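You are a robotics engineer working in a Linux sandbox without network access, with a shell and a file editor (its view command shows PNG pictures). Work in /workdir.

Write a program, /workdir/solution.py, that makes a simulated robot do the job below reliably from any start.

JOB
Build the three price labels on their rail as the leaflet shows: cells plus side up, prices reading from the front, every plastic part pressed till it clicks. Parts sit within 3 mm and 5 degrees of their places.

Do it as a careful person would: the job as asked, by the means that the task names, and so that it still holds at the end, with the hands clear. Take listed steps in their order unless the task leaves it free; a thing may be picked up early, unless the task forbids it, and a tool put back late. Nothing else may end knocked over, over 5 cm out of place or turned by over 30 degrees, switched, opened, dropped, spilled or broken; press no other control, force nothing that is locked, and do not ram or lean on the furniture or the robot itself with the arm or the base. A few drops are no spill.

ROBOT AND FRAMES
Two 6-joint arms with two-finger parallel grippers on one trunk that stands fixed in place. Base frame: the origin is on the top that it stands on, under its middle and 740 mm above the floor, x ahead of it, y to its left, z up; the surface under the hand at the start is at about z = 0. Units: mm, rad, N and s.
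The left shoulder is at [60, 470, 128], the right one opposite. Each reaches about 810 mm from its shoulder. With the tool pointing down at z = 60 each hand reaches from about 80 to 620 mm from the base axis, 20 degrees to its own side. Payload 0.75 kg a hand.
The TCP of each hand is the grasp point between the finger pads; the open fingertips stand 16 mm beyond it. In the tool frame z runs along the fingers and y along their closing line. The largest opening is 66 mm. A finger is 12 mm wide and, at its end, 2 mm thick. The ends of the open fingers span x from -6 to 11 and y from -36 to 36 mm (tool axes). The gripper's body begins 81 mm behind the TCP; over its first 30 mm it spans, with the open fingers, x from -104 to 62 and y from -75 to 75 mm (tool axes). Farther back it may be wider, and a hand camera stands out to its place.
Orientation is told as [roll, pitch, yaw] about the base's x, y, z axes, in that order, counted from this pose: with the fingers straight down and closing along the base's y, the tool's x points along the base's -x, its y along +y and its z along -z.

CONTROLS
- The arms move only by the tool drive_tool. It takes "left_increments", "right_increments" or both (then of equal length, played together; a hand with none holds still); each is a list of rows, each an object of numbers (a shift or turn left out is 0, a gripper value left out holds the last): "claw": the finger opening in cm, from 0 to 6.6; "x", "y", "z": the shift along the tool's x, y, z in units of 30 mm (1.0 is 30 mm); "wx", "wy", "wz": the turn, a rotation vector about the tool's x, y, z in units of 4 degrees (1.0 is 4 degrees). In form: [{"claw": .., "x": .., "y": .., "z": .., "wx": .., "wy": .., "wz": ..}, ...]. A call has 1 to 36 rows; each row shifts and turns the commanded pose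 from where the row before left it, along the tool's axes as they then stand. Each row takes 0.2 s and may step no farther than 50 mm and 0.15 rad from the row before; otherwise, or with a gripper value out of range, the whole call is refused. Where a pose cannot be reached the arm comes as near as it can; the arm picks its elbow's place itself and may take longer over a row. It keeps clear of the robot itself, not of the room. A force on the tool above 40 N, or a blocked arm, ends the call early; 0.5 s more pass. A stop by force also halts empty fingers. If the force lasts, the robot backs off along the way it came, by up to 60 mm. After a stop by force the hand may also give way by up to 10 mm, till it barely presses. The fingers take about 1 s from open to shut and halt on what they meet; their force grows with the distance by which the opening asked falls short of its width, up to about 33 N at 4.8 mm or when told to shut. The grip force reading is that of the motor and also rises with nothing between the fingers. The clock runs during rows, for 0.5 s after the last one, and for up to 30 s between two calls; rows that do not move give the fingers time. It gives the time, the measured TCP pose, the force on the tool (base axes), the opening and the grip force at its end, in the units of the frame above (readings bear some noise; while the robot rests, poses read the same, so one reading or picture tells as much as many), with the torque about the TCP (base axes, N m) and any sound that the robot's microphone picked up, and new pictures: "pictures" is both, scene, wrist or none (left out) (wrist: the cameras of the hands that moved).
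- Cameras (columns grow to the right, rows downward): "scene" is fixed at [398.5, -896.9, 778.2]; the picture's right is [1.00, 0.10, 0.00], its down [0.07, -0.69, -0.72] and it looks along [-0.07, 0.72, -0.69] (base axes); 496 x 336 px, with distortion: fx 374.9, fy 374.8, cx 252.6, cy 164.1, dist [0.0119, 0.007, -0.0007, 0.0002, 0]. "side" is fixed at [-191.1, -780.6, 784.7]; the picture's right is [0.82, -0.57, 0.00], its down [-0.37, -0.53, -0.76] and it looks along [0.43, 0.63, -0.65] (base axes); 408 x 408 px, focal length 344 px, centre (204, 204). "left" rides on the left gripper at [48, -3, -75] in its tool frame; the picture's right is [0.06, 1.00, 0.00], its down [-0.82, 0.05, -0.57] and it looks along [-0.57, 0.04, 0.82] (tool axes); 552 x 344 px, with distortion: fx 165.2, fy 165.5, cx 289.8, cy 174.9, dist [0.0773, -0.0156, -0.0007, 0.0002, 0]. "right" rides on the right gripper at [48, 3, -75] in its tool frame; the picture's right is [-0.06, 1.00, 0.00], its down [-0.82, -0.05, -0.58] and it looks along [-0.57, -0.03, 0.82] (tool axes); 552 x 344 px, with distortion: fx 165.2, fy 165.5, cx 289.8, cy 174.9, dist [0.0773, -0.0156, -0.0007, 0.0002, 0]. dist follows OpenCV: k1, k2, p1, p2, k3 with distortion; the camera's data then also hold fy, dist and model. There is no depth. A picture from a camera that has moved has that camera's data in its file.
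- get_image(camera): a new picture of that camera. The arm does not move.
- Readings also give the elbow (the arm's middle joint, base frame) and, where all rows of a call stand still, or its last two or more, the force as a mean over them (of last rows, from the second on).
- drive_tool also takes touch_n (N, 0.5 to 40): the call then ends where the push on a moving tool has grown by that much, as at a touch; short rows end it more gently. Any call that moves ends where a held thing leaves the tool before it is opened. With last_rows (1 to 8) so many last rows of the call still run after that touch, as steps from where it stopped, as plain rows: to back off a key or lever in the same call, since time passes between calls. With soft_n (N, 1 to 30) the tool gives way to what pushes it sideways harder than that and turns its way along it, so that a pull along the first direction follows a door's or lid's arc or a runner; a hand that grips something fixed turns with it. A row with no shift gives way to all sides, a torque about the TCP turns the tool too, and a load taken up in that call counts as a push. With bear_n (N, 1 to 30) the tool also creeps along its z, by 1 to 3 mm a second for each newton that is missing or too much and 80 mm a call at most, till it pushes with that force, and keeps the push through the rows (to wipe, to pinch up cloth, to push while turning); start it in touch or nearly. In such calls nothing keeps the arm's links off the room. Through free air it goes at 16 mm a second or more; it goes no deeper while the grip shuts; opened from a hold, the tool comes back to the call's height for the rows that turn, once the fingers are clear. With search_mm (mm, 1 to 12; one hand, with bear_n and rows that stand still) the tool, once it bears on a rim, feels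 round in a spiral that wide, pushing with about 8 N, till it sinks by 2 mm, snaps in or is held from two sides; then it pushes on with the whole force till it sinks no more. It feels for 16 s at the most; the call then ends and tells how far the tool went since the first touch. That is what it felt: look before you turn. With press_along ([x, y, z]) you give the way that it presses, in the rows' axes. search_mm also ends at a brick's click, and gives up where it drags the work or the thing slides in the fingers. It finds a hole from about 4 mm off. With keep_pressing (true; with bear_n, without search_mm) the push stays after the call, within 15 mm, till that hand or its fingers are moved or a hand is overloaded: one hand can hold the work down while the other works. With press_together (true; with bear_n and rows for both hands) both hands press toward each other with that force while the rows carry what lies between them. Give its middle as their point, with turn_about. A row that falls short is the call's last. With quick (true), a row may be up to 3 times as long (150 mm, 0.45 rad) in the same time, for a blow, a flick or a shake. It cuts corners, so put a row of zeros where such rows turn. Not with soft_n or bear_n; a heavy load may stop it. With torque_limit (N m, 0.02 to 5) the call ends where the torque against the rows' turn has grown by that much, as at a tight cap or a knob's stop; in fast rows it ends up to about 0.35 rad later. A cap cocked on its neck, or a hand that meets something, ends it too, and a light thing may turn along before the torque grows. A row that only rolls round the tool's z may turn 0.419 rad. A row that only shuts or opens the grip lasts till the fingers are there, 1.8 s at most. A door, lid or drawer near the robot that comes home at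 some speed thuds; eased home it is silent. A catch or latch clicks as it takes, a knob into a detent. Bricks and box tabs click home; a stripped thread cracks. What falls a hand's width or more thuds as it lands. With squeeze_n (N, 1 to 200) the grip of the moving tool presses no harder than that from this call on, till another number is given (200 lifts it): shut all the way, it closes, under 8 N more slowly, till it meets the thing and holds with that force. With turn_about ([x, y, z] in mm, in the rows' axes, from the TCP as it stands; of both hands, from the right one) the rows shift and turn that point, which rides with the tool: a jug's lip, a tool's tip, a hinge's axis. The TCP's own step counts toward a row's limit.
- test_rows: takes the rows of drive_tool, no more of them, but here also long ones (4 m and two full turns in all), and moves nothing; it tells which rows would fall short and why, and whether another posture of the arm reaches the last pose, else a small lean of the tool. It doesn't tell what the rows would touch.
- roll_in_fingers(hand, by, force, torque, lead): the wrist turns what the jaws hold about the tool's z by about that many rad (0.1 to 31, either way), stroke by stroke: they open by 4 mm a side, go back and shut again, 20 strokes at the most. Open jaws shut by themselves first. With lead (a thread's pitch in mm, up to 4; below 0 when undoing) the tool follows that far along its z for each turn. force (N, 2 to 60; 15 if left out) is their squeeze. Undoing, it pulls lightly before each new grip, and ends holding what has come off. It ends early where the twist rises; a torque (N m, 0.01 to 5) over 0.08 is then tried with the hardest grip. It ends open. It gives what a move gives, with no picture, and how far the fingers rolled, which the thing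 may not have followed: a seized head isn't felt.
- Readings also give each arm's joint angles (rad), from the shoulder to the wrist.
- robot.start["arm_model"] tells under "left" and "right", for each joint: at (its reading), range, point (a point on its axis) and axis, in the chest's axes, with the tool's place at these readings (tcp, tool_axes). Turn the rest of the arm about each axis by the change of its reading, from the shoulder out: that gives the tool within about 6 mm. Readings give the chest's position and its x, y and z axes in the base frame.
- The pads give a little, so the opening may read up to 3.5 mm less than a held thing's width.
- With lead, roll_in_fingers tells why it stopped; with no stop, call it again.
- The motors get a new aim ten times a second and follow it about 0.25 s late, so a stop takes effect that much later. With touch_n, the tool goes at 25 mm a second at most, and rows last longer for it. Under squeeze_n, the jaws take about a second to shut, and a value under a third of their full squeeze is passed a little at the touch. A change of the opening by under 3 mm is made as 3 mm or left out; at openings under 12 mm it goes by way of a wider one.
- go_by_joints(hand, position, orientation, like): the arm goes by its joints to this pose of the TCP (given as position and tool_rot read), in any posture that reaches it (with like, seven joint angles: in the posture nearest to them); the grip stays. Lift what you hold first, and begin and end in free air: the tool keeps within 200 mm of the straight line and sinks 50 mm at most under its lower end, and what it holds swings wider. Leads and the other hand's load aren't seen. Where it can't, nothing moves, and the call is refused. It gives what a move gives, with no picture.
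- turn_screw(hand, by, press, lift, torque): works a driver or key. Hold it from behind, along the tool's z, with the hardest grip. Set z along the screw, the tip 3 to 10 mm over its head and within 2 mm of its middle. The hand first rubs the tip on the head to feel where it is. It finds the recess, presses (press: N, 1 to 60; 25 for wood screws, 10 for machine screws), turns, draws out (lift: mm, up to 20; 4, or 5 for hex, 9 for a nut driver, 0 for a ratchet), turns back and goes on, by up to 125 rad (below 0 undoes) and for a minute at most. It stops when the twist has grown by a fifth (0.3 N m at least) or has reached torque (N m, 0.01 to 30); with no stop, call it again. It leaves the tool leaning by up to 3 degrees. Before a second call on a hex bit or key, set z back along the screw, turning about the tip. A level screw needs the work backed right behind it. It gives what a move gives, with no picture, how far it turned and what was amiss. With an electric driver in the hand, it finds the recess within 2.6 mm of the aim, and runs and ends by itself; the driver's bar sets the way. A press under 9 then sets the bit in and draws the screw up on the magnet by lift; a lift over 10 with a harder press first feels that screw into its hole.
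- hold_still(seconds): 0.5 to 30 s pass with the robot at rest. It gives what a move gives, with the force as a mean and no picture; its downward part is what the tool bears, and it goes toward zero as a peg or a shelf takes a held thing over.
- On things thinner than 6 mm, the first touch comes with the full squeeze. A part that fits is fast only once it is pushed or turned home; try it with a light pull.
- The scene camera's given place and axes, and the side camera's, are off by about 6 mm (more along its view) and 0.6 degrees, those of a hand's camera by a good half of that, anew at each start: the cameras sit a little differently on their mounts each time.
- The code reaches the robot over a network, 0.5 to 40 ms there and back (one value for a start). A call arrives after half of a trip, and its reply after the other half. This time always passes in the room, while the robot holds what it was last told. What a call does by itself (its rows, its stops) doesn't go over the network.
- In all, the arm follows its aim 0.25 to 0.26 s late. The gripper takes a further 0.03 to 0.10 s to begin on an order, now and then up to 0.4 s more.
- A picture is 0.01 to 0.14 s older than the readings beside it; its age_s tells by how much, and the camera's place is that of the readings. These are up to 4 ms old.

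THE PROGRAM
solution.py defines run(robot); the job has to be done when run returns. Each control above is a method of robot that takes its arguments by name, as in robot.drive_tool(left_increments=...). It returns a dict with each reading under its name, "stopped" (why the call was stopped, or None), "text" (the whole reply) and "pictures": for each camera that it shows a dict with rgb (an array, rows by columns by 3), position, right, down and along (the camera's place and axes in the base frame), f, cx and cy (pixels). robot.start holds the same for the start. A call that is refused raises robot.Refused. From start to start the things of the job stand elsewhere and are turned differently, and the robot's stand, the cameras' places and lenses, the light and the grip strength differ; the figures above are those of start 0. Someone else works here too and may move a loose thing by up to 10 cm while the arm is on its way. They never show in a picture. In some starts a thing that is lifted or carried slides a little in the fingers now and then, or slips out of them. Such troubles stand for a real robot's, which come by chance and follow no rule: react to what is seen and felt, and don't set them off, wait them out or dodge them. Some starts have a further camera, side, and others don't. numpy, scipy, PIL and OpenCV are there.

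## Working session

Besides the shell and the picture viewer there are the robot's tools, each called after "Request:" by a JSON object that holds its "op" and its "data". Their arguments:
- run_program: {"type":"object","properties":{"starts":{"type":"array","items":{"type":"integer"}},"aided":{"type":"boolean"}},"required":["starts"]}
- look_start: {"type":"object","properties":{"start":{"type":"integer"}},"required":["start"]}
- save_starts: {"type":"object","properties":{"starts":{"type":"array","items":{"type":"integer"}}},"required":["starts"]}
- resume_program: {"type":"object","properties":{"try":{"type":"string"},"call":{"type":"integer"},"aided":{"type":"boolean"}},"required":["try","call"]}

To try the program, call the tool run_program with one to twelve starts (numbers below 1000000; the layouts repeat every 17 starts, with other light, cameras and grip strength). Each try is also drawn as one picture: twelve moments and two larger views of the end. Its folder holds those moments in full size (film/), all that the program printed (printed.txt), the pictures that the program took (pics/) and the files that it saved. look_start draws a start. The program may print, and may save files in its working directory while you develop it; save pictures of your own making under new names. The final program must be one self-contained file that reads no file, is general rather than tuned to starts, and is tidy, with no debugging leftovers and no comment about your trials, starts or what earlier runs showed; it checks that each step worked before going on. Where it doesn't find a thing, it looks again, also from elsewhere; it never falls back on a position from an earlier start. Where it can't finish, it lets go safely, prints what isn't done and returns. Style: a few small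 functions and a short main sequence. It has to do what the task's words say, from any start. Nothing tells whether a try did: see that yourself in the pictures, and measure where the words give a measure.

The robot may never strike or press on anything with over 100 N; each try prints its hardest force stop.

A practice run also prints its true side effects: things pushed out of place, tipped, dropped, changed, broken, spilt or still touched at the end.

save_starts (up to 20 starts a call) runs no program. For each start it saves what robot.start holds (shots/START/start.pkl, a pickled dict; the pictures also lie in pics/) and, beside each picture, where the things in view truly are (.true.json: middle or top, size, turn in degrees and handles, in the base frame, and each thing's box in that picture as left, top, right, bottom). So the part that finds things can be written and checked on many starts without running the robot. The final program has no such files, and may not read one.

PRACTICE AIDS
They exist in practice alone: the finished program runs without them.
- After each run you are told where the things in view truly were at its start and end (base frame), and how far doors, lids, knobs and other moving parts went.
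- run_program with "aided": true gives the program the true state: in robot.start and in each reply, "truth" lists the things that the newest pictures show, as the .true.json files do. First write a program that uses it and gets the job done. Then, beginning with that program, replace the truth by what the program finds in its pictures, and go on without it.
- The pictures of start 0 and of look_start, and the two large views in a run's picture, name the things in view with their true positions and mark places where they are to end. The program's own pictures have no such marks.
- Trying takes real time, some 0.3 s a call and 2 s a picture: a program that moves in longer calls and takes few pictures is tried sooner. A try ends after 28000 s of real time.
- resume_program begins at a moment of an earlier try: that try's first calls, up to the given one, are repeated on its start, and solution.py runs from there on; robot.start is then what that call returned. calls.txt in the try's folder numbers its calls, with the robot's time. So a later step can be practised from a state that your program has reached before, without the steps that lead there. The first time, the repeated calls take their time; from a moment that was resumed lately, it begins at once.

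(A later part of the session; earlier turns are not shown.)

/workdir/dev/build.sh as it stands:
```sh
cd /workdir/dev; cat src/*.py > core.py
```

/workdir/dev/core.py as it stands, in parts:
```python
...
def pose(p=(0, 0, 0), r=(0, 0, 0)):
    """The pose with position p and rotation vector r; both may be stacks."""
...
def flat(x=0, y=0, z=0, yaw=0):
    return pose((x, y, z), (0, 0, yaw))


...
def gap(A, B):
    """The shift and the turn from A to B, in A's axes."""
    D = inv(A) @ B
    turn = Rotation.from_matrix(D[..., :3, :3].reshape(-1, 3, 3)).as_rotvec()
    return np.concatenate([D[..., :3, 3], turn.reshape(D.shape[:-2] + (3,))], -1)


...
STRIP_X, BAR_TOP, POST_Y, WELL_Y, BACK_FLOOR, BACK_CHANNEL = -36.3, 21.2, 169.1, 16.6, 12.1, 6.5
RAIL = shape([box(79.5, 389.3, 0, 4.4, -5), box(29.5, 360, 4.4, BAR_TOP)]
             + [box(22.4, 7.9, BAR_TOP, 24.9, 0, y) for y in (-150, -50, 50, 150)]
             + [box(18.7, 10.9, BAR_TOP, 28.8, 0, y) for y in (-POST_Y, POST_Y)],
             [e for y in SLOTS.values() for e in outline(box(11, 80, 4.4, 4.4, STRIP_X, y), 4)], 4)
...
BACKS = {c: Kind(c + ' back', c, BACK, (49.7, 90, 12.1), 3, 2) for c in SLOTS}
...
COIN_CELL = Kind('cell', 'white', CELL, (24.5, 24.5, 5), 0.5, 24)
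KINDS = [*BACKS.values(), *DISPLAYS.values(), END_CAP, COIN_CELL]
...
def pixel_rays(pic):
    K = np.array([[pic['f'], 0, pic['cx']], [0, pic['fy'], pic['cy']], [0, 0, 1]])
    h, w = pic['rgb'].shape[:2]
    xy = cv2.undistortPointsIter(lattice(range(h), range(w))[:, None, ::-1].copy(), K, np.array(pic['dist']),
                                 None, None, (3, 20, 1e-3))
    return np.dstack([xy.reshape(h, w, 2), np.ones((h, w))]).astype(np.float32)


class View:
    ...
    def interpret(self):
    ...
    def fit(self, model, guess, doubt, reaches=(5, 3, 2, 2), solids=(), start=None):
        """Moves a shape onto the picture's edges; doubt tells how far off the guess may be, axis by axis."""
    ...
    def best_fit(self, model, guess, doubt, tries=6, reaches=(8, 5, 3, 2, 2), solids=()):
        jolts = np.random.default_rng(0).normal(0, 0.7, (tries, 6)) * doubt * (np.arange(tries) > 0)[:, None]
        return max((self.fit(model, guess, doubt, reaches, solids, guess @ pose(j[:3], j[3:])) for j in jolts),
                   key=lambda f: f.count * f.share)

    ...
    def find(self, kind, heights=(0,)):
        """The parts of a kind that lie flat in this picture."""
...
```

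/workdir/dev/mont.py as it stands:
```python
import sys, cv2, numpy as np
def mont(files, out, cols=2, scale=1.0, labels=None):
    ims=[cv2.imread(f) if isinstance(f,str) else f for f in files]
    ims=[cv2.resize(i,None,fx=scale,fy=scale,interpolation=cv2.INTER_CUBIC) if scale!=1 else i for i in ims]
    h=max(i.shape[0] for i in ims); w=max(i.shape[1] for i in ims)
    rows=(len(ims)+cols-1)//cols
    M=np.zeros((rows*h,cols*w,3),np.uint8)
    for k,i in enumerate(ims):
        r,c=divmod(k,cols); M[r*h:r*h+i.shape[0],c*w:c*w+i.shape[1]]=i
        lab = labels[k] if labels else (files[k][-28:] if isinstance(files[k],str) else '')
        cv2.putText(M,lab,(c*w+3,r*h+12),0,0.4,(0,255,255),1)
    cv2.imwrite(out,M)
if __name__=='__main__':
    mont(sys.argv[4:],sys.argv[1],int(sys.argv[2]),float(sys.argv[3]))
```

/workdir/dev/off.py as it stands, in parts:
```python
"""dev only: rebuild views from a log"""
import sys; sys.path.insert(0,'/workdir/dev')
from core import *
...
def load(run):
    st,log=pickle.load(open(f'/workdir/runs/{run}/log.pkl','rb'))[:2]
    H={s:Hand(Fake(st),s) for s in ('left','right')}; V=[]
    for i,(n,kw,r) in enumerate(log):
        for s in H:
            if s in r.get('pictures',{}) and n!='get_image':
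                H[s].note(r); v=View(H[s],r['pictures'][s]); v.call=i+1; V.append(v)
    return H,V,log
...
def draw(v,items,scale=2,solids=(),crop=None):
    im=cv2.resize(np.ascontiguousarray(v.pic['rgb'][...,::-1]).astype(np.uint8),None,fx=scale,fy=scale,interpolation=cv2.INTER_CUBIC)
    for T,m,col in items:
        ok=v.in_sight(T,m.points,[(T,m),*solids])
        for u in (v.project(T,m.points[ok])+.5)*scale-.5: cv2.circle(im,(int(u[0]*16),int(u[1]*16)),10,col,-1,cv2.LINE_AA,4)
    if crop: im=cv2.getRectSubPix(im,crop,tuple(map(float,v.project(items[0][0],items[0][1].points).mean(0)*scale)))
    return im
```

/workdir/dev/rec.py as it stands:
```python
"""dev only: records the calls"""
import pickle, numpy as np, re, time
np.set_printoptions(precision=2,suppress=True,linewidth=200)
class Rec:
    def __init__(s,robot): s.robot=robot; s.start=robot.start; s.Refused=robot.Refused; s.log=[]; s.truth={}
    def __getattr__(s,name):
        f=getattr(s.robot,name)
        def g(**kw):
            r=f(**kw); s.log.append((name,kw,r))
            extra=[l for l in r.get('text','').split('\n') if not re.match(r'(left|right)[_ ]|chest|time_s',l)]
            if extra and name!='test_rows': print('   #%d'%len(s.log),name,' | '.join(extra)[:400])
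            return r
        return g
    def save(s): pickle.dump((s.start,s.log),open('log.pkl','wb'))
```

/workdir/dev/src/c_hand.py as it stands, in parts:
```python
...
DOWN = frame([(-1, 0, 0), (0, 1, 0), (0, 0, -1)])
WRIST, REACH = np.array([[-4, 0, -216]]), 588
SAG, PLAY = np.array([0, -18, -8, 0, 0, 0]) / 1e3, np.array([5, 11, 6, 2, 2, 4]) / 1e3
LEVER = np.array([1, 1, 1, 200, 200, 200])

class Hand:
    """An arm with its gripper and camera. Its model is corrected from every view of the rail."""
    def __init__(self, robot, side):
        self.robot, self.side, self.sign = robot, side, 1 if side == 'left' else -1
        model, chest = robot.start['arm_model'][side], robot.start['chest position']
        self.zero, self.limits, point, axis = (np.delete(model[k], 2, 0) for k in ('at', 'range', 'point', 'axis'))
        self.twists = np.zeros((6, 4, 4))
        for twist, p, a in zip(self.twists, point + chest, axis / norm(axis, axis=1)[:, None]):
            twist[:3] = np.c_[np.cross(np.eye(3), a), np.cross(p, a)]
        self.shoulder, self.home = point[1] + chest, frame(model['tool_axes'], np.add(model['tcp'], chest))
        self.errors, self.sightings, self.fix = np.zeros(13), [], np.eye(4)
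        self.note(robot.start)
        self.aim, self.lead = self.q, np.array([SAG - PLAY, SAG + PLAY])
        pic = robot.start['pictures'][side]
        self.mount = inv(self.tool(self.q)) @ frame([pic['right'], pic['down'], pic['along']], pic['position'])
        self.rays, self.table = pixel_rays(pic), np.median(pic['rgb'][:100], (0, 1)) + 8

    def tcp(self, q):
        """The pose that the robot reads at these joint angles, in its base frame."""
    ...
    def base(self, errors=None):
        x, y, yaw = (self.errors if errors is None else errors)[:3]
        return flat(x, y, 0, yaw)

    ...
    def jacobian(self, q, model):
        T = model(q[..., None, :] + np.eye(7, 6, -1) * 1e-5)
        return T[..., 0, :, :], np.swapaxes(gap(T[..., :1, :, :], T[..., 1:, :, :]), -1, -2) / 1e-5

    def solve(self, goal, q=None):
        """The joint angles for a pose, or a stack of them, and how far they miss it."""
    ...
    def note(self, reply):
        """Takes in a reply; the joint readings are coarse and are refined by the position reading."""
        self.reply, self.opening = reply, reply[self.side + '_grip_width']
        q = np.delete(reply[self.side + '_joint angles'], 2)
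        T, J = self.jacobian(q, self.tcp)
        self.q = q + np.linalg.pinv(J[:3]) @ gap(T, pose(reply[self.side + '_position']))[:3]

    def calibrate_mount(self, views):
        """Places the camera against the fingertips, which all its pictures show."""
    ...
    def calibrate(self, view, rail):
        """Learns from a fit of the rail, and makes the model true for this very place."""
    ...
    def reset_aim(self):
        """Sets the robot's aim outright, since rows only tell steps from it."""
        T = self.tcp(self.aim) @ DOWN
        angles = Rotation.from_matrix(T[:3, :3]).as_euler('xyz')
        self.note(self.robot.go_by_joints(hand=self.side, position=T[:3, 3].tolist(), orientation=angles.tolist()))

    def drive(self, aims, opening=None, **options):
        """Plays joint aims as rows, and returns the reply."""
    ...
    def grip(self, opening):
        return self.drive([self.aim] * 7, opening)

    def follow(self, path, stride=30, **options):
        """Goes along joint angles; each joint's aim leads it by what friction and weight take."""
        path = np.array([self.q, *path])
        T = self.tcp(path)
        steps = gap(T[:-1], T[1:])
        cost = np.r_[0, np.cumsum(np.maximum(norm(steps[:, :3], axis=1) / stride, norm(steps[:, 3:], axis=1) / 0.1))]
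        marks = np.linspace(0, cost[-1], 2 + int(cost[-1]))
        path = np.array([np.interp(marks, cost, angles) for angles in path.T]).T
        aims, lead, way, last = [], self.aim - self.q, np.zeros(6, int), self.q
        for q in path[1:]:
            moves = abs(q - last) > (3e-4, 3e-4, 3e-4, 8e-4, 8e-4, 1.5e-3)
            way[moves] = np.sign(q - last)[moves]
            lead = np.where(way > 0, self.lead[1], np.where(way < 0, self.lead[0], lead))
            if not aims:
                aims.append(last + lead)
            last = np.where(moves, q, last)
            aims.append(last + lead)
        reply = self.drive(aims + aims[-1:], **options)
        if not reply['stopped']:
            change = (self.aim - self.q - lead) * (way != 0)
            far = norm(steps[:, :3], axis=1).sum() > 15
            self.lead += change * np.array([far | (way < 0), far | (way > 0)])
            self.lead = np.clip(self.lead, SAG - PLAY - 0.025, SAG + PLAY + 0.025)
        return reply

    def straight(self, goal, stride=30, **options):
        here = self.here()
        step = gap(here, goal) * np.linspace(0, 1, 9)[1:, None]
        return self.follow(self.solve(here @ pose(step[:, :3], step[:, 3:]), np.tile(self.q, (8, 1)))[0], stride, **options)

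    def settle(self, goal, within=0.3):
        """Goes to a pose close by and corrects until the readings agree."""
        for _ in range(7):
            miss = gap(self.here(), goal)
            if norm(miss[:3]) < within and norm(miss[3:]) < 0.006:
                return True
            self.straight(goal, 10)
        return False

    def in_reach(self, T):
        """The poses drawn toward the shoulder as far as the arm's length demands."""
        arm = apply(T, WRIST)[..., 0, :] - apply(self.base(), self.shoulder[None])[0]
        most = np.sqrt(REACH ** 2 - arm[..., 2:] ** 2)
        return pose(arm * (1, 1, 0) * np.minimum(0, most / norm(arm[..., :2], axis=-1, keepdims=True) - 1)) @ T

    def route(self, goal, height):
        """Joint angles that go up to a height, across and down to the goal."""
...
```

View /workdir/v/a.png

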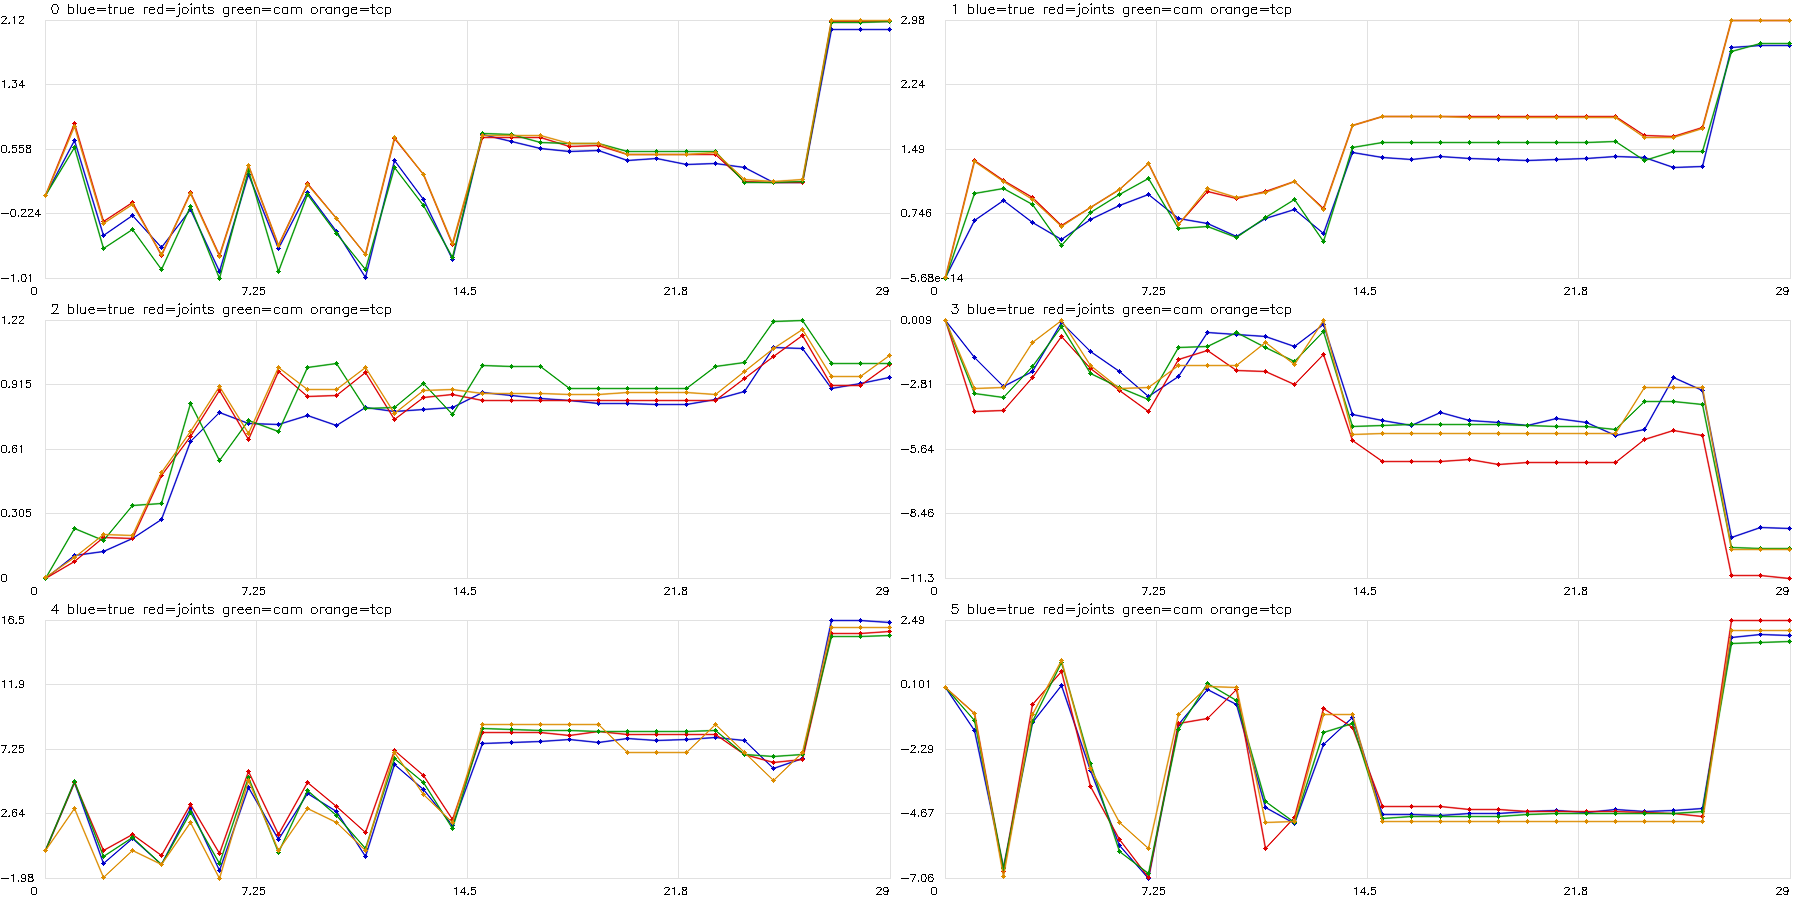

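```bash
cd /workdir
python - <<'E'
s=open('dev/src/c_hand.py').read()
i=s.index('    def follow(');j=s.index('    def in_reach')
s=s[:i]+'''    def follow(self, path, stride=30, **options):
        """Goes along joint angles. While a joint moves, its aim leads it by what friction and weight take."""
        path = np.array([self.q, *path])
        T = self.tcp(path)
        steps = gap(T[:-1], T[1:])
        cost = np.r_[0, np.cumsum(np.maximum(norm(steps[:, :3], axis=1) / stride, norm(steps[:, 3:], axis=1) / 0.1))]
        marks = np.linspace(0, cost[-1], 2 + int(cost[-1]))
        aims, way, last = [], np.zeros(6), self.q
        for q in np.array([np.interp(marks[1:], cost, angles) for angles in path.T]).T:
            moves = abs(q - last) > 8e-4
            way[moves] = np.sign(q - last)[moves]
            aims += [] if aims else [last + self.sag + way * PLAY]
            last = np.where(moves, q, last)
            aims.append(last + self.sag + way * PLAY)
        reply = self.drive(aims + [aims[-1], last + self.sag], **options)
        if not reply['stopped']:
            self.sag = np.clip(self.sag + LEARNING * (last - self.q) * (way != 0), SAG - 0.025, SAG + 0.025)
        return reply

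    def straight(self, goal, stride=30, **options):
        here = self.here()
        step = gap(here, goal) * np.linspace(0, 1, 9)[1:, None]
        path = self.solve(here @ pose(step[:, :3], step[:, 3:]), np.tile(self.q, (8, 1)))[0]
        return self.follow(path, stride, **options)

    def settle(self, goal, within=0.5, height=1.0):
        """Goes to a pose close by. The last bit is left to the wrist, whose joints stick least."""
        for _ in range(15):
            T, J = self.jacobian(self.q, self.tool)
            to_world = np.kron(np.eye(2), T[:3, :3])
            miss = to_world @ gap(T, goal)
            if norm(miss[:2]) > 2.5 or abs(miss[2]) > height or norm(miss[3:5]) > 0.02:
                self.straight(goal, 10)
            elif norm(miss[:2]) > within or abs(miss[5]) > 0.006:
                turn = np.r_[0, 0, 0, np.linalg.solve((to_world @ J)[[0, 1, 5], 3:], miss[[0, 1, 5]])]
                aim = self.q + turn + self.sag
                self.drive([aim + (0, 0, 0, 0, 0, 0.008), aim + PLAY * np.clip(turn / 0.003, -1, 1)])
            else:
                return True
        return False

'''+s[j:]
s=s.replace("self.aim, self.lead = self.q, np.array([SAG - PLAY, SAG + PLAY])","self.aim, self.sag = self.q, SAG")
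s=s.replace("np.array([5, 11, 6, 2, 2, 4]) / 1e3\n","np.array([5.5, 11, 7, 1.5, 1.5, 4]) / 1e3\nLEARNING = np.array([0.1, 0.5, 0.5, 0.1, 0.15, 0.1])\n")
open('dev/src/c_hand.py','w').write(s)
E
cat > dev/src/d_bench.py <<'E'


# ---------------------------------------------------------------- the table

SURVEY = ((330, 450, -0.25, 0), (300, 450, 0.1, 0), (220, 450, 0.35, 0),
          (190, 170, 0.25, -0.2), (260, 120, 0, -0.3), (360, 140, -0.3, -0.2))
RAIL_DOUBT = np.array([2, 2, 2, 0.008, 0.008, 0.008])


def grasp(kind, turn=0, lean=0):
    """The tool in a part's frame: closing across it, turned about the upright, leaning along it."""
    return flat(0, 0, kind.grip + 5 * abs(np.sin(lean)), np.pi / 2 + turn) @ DOWN @ pose(r=(0, lean, 0))


def above(T, height):
    return flat(z=height) @ T


class Bench:
    def __init__(self, robot):
        self.hands = [Hand(robot, side) for side in ('left', 'right')]
        self.placed = []

    def park(self, hand):
        hand.follow(hand.route(hand.base() @ flat(250, hand.sign * 470, 250) @ DOWN, 240))

    def look(self, hand, solids=()):
        view = hand.look()
        rail = view.best_fit(RAIL, np.eye(4), RAIL_DOUBT, 3, solids=[*self.placed, *solids])
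        if rail.count > 120 and rail.share > 0.6:
            hand.calibrate(view, rail)
        view.railfit = rail
        return view

    def survey(self, hand):
        views = []
        for x, y, pitch, roll in SURVEY:
            hand.follow(hand.route(hand.base() @ pose((x, hand.sign * y, 250), (hand.sign * roll, pitch, 0)) @ DOWN, 240))
            views.append(hand.look())
        hand.calibrate_mount(views)
        for view in views:
            view.interpret()
            rough = view.rail()
            if rough is not None:
                rail = view.best_fit(RAIL, rough, (6, 6, 12, 0.04, 0.04, 0.02), 10, (12, 8, 5, 3, 2, 2))
                if rail.share > 0.6:
                    hand.calibrate(view, rail)
                    hand.fix = np.eye(4)
        for y, yaw in ((80, 0), (120, -1.5)):
            hand.follow(hand.route(hand.in_reach(flat(-20, hand.sign * y, 100, hand.sign * yaw) @ DOWN), 100))
            self.look(hand)
        self.park(hand)
        return views
E
sh dev/build.sh
cat >> dev/rec.py <<'E'
import copy,os
def checkpoint(robot,bench,name,**extra):
    hs=[(h.robot,h.rays) for h in bench.hands]
    for h in bench.hands: h.robot=h.rays=None
    n=getattr(robot,'n0',0)+len(robot.log)
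    pickle.dump((bench,extra,n,getattr(robot,'first',robot.start)),open(f'ck_{name}.pkl','wb')); print('CHECKPOINT',name,n)
    for h,(a,b) in zip(bench.hands,hs): h.robot,h.rays=a,b
def restore(robot,run,name):
    import core
    bench,extra,robot.n0,robot.first=pickle.load(open(f'/workdir/runs/{run}/ck_{name}.pkl','rb'))
    for h in bench.hands: h.robot=robot; h.rays=core.pixel_rays(robot.first['pictures'][h.side]); h.note(robot.start)
    return bench,extra
def show(name,v,items,solids=(),scale=2):
    import off,cv2
    cv2.imwrite(name+'.png',off.draw(v,items,scale,solids))
def fmt(A,B):
    import core
    return core.gap(A,B)*[1,1,1,57.3,57.3,57.3]
E
cat > solution.py <<'E'
import sys
sys.path.insert(0,'/workdir/dev')
from core import *
from rec import *
def run(robot):
    R=Rec(robot)
    try: main(R)
    finally: R.save()
I=np.eye(4)
def main(robot):
    B=Bench(robot)
    for h in B.hands: h.reset_aim(); B.park(h)
    seen={}
    for h in B.hands:
        V=B.survey(h); h.fix=I
        for v in V:
            v.interpret()
            for k in KINDS:
                for f in v.find(k,(16,) if k is COIN_CELL else (0,)): seen.setdefault(k.name,[]).append(f)
    checkpoint(robot,B,'survey',seen=seen)
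    h=B.hands[0]; k=BACKS['blue']; T=max(seen[k.name],key=lambda f:f.share).pose
    G=grasp(k,0)
    if abs(h.solve(T@G)[0][5])>2: T=T@flat(yaw=np.pi)
    h.follow(h.route(above(T@G,60),100)); v=B.look(h); f=v.find(k)[0]; 
    if abs(gap(T,f.pose)[5])>2: f=f._replace(pose=f.pose@flat(yaw=np.pi))
    print('look',fmt(T,f.pose),f.share,f.count); T=f.pose; show('a1',v,[(T,k.shape,(0,255,0))])
    h.straight(above(T@G,22)); v=B.look(h); f=v.fit(k.shape,T,(2,2,2,.01,.01,.02)); print('near',fmt(T,f.pose),f.share,f.count); T=f.pose; show('a2',v,[(T,k.shape,(0,255,0))])
    n=len(robot.log); print(h.settle(T@G,0.8),len(robot.log)-n,fmt(T@G,h.here()))
    h.grip(0); print('grip',h.opening,h.reply['left_gripper_force'])
    h.straight(above(T@G,35),10); v=h.look(); f=v.fit(k.shape,h.here()@inv(G),(1,4,3,.06,.01,.01)); print('held',fmt(h.here()@inv(G),f.pose),f.share,f.count); show('a3',v,[(f.pose,k.shape,(0,255,0))])
    G=inv(f.pose)@h.here()
    S=flat(0,100,BAR_TOP-BACK_CHANNEL)
    if abs(h.solve(S@G)[0][5])>2: S=S@flat(yaw=np.pi)
    h.follow(h.route(above(S@G,35),70))
    for n,z in enumerate((35,13)):
        m=len(robot.log); print(h.settle(above(S@G,z),0.8),len(robot.log)-m)
        v=B.look(h,[(h.here()@inv(G),k.shape)]); print('rail',fmt(I,v.railfit.pose),v.railfit.share,v.railfit.count)
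        f=v.fit(k.shape,h.here()@inv(G),(1,4,3,.06,.01,.01)); print('held',fmt(h.here()@inv(G),f.pose),f.share,f.count,'seat',fmt(S,f.pose)); show('b%d'%n,v,[(f.pose,k.shape,(0,255,0)),(I,RAIL,(0,0,255))],[(f.pose,k.shape)])
        G=inv(f.pose)@h.here()
    m=len(robot.log); print(h.settle(above(S@G,9),0.4),len(robot.log)-m)
    checkpoint(robot,B,'over',G=G,S=S)
    for i in range(16):
        h.drive([h.aim+np.eye(6)[1]*0.002,h.aim+np.eye(6)[1]*0.004,h.aim+np.eye(6)[1]*0.004,h.aim+np.eye(6)[1]*0.004])
        print(i,fmt(S,h.here()@inv(G)),h.reply['left_force'],(h.aim-h.q)*1000)
        if h.reply['stopped']: break
    v=B.look(h,[(h.here()@inv(G),k.shape)]);f=v.fit(k.shape,h.here()@inv(G),(1,4,3,.06,.01,.01)); print('held',fmt(h.here()@inv(G),f.pose),f.share,f.count,'seat',fmt(S,f.pose))
    h.drive([h.q+h.sag]*2); h.grip(66); h.straight(above(S@G,45)); v=B.look(h,[(S,k.shape)]); f=v.fit(k.shape,S,(2,2,3,.03,.03,.03)); print('after',fmt(S,f.pose),f.share,f.count); show('c',v,[(f.pose,k.shape,(0,255,0)),(I,RAIL,(0,0,255))],[(f.pose,k.shape)])
E
```

```text
(no output)
```

Request:
{"op": "run_program", "data": {"starts": [0]}}

```text
start 0: the program crashed; ended at 73 s after 38 calls; force stops 0; side effects: none; picture: runs/013_start0/film.png
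truly, at the start (base frame, mm): coin cell middle [250.0, 18.0, 19.0], turned -94.0 degrees; coin cell middle [247.0, -38.0, 19.0], turned -69.0 degrees; coin cell middle [243.0, -94.0, 19.0], turned -69.0 degrees; coin cell middle [240.0, -150.0, 19.0], turned -44.0 degrees; coin cell middle [236.0, -206.0, 19.0], turned -44.0 degrees; coin cell middle [233.0, -262.0, 19.0], turned -19.0 degrees; blue label back middle [129.0, 102.0, 9.0], turned -127.0 degrees; blue price display middle [547.0, -460.0, 6.0], turned -169.0 degrees; pink label back middle [452.0, 68.0, 9.0], turned 15.0 degrees; pink price display middle [462.0, -181.0, 6.0], turned -144.0 degrees; orange label back middle [259.0, 148.0, 9.0], turned 112.0 degrees; orange price display middle [293.0, -373.0, 6.0], turned 179.0 degrees; black end cap middle [433.0, 222.0, 9.0], turned 145.0 degrees; black end cap middle [438.0, -302.0, 9.0], turned -175.0 degrees; cell holder middle [241.0, -122.0, 8.0], turned -94.0 degrees; price rail leaflet middle [630.0, -122.0, 133.0], turned -90.0 degrees
truly, at the end (base frame, mm): coin cell middle [250.0, 18.0, 19.0], turned -94.0 degrees; coin cell middle [247.0, -38.0, 19.0], turned -69.0 degrees; coin cell middle [243.0, -94.0, 19.0], turned -69.0 degrees; coin cell middle [240.0, -150.0, 19.0], turned -44.0 degrees; coin cell middle [236.0, -206.0, 19.0], turned -44.0 degrees; coin cell middle [233.0, -262.0, 19.0], turned -19.0 degrees; blue label back middle [129.0, 102.0, 9.0], turned -127.0 degrees; blue price display middle [547.0, -460.0, 6.0], turned -169.0 degrees; pink label back middle [452.0, 68.0, 9.0], turned 15.0 degrees; pink price display middle [462.0, -181.0, 6.0], turned -144.0 degrees; orange label back middle [259.0, 148.0, 9.0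], turned 112.0 degrees; orange price display middle [293.0, -373.0, 6.0], turned 179.0 degrees; black end cap middle [433.0, 222.0, 9.0], turned 145.0 degrees; black end cap middle [438.0, -302.0, 9.0], turned -175.0 degrees; purple spout cap middle [285.0, 435.0, 7.0], turned -90.0 degrees; green banded wipes roll middle [390.0, 435.0, 51.0], turned -90.0 degrees
Traceback (most recent call last):
  File "solution.py", line 7, in run
    try: main(R)
         ~~~~^^^
  File "solution.py", line 20, in main
    checkpoint(robot,B,'survey',seen=seen)
    ~~~~~~~~~~^^^^^^^^^^^^^^^^^^^^^^^^^^^^
  File "/workdir/dev/rec.py", line 19, in checkpoint
    n=getattr(robot,'n0',0)+len(robot.log)
      ~~~~~~~~~~~~~~~~~~~~~^~~~~~~~~~~~~~~
TypeError: unsupported operand type(s) for +: 'function' and 'int'
```

```bash
cd /workdir; sed -i 's/s.log=\[\]; s.truth={}/s.log=[]; s.n0=0; s.first=robot.start/' dev/rec.py; sed -i "s/'   #%d'%len(s.log)/'   #%d'%(s.n0+len(s.log))/" dev/rec.py
```

```text
(no output)
```

Request:
{"op": "run_program", "data": {"starts": [0]}}

```text
start 0: the program ran to its end; ended at 139 s after 82 calls; force stops 0; side effects: none; picture: runs/014_start0/film.png
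truly, at the start (base frame, mm): coin cell middle [250.0, 18.0, 19.0], turned -94.0 degrees; coin cell middle [247.0, -38.0, 19.0], turned -69.0 degrees; coin cell middle [243.0, -94.0, 19.0], turned -69.0 degrees; coin cell middle [240.0, -150.0, 19.0], turned -44.0 degrees; coin cell middle [236.0, -206.0, 19.0], turned -44.0 degrees; coin cell middle [233.0, -262.0, 19.0], turned -19.0 degrees; blue label back middle [129.0, 102.0, 9.0], turned -127.0 degrees; blue price display middle [547.0, -460.0, 6.0], turned -169.0 degrees; pink label back middle [452.0, 68.0, 9.0], turned 15.0 degrees; pink price display middle [462.0, -181.0, 6.0], turned -144.0 degrees; orange label back middle [259.0, 148.0, 9.0], turned 112.0 degrees; orange price display middle [293.0, -373.0, 6.0], turned 179.0 degrees; black end cap middle [433.0, 222.0, 9.0], turned 145.0 degrees; black end cap middle [438.0, -302.0, 9.0], turned -175.0 degrees; cell holder middle [241.0, -122.0, 8.0], turned -94.0 degrees; price rail leaflet middle [630.0, -122.0, 133.0], turned -90.0 degrees
truly, at the end (base frame, mm): coin cell middle [250.0, 18.0, 19.0], turned -94.0 degrees; coin cell middle [247.0, -38.0, 19.0], turned -69.0 degrees; coin cell middle [243.0, -94.0, 19.0], turned -69.0 degrees; coin cell middle [240.0, -150.0, 19.0], turned -44.0 degrees; coin cell middle [236.0, -206.0, 19.0], turned -44.0 degrees; coin cell middle [233.0, -262.0, 19.0], turned -19.0 degrees; blue label back middle [330.0, -10.0, 26.0], turned -90.0 degrees; blue price display middle [547.0, -460.0, 6.0], turned -169.0 degrees; pink label back middle [452.0, 68.0, 9.0], turned 15.0 degrees; pink price display middle [462.0, -181.0, 6.0], turned -144.0 degrees; orange label back middle [259.0, 148.0, 9.0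], turned 112.0 degrees; orange price display middle [293.0, -373.0, 6.0], turned 179.0 degrees; black end cap middle [433.0, 222.0, 9.0], turned 145.0 degrees; black end cap middle [438.0, -302.0, 9.0], turned -175.0 degrees; cell holder middle [241.0, -122.0, 8.0], turned -94.0 degrees; price rail leaflet middle [630.0, -122.0, 133.0], turned -90.0 degrees
CHECKPOINT survey 38
look [-2.03  1.82 -0.76  0.21 -0.06 -0.31] 0.9111842105263158 277
near [-0.05  0.26  0.34  1.14 -0.04  0.16] 0.9413793103448276 273
True 2 [-0.16  0.76  0.21 -0.37 -0.15 -0.08]
grip 49.1 32.6
held [-0.01 -0.11  0.22  0.57 -0.2   0.18] 0.9014598540145985 247
True 3
rail [-0.03  0.07  0.2  -0.21  0.24 -0.01] 0.9409090909090909 414
held [ 0.18 -0.44  0.59 -0.84 -0.28  0.07] 0.8872727272727273 244 seat [ 0.28  0.31 35.45 -1.15  0.05 -0.03]
True 3
rail [ 0.08 -0.23 -0.5   0.07  0.18 -0.07] 0.9354120267260579 420
held [ 0.08 -0.32  0.43 -0.47 -0.19 -0.03] 0.8690909090909091 239 seat [ 0.86 -1.12 14.3  -0.53 -0.05  0.05]
True 5
CHECKPOINT over 61
0 [-0.31  0.11  9.81 -0.06  0.28  0.05] [0.0, -0.5, -1.0] [ -0.95 -21.19  -8.42   3.87  -0.82  -1.5 ]
1 [-0.62  0.67  9.6   0.15  0.34  0.08] [-0.4, -0.5, -0.4] [ -0.62 -16.61 -10.2    2.98   4.09  -1.5 ]
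2 [-0.62  0.78  9.2   0.17  0.36  0.07] [0.9, -2.2, 0.7] [ -0.7  -12.95 -10.92   2.96   5.57  -1.5 ]
3 [-0.41  0.23  7.8   0.07  0.3   0.08] [2.2, -3.2, 1.1] [ -0.59  -9.41 -14.79   3.01   7.98  -1.5 ]
4 [ 0.78 -1.78  6.21 -0.54 -0.06  0.09] [-4.7, 7.6, 1.8] [ -0.56  -8.5  -14.47   2.66  -1.67  -1.5 ]
5 [ 0.59 -1.03  5.7  -0.36 -0.08  0.13] [-1.0, 2.6, 1.8] [ -0.21  -5.77 -13.82   0.78   1.58  -1.5 ]
6 [ 0.28 -0.3   4.1  -0.24 -0.02  0.12] [-0.3, 1.0, 1.8] [ -0.36  -4.57 -13.99   0.73   6.83  -1.5 ]
7 [ 0.1   0.22  2.79 -0.15 -0.08  0.11] [0.5, -2.2, 3.5] [  0.15  -3.42 -13.1   -1.1    9.61  -0.5 ]
8 [ 0.12  0.18  1.89 -0.28 -0.16  0.11] [-1.2, 0.3, 2.9] [  0.16  -2.66 -10.1   -1.1    7.22  -0.5 ]
9 [ 0.12  0.18  1.89 -0.28 -0.16  0.11] [0.4, -1.0, 4.4] [  0.16   1.34 -10.1   -1.1    7.22  -0.5 ]
10 [ 0.    0.39  1.69 -0.23 -0.12 -0.  ] [1.7, -1.0, 7.2] [  0.13   5.19 -10.49  -1.1    8.91   1.5 ]
11 [-0.24  0.4   1.6  -0.22 -0.   -0.05] [0.7, -1.4, 9.1] [ -0.22   9.6  -11.57   0.77  10.62   1.5 ]
12 [-0.24  0.5   1.5  -0.21  0.   -0.05] [1.5, -3.3, 12.6] [ -0.3   13.32 -11.39   0.74  10.95   1.5 ]
13 [-0.03  0.28  1.5  -0.29 -0.04 -0.06] [-2.2, 2.7, 10.2] [ -0.42  17.17 -11.11   0.7    9.29   1.5 ]
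14 [-0.03  0.27  1.5  -0.3  -0.05 -0.06] [0.4, 0.7, 13.6] [ -0.42  20.94 -10.68   0.7    8.85   1.5 ]
15 [-0.25  0.54  1.12 -0.44  0.01 -0.12] [-2.7, 4.0, 14.6] [-1.12 21.4  -5.36  2.82  5.48  1.5 ]
held [ 0.   -0.17  0.27 -0.03 -0.18 -0.12] 0.8909090909090909 245 seat [-0.12 -0.03  1.49 -0.52 -0.17 -0.23]
after [-0.09  0.28  0.44  0.71  0.16 -0.18] 0.9049180327868852 276
```

```bash
cd /workdir; ls runs/014_start0; tail -25 runs/014_start0/calls.txt | cut -c1-160; cd runs/014_start0; python ../../dev/mont.py /workdir/v/a.png 2 0.85 a1.png a2.png a3.png b0.png b1.png c.png
```

```text
a1.png
a2.png
a3.png
b0.png
b1.png
c.png
calls.txt
ck_over.pkl
ck_survey.pkl
film
film.png
log.pkl
pics
printed.txt
solution.py
58 107.7 s drive_tool
59 108.6 s drive_tool
60 109.5 s drive_tool
61 110.5 s drive_tool
62 111.8 s drive_tool
63 113.1 s drive_tool
64 114.4 s drive_tool
65 115.7 s drive_tool
66 117.0 s drive_tool
67 118.4 s drive_tool
68 119.7 s drive_tool
69 121.0 s drive_tool
70 122.3 s drive_tool
71 123.6 s drive_tool
72 125.0 s drive_tool
73 126.3 s drive_tool
74 127.6 s drive_tool
75 128.9 s drive_tool
76 130.2 s drive_tool
77 131.6 s drive_tool
78 132.3 s drive_tool
79 133.4 s drive_tool
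80 136.5 s drive_tool
81 138.1 s drive_tool
82 138.8 s drive_tool
```

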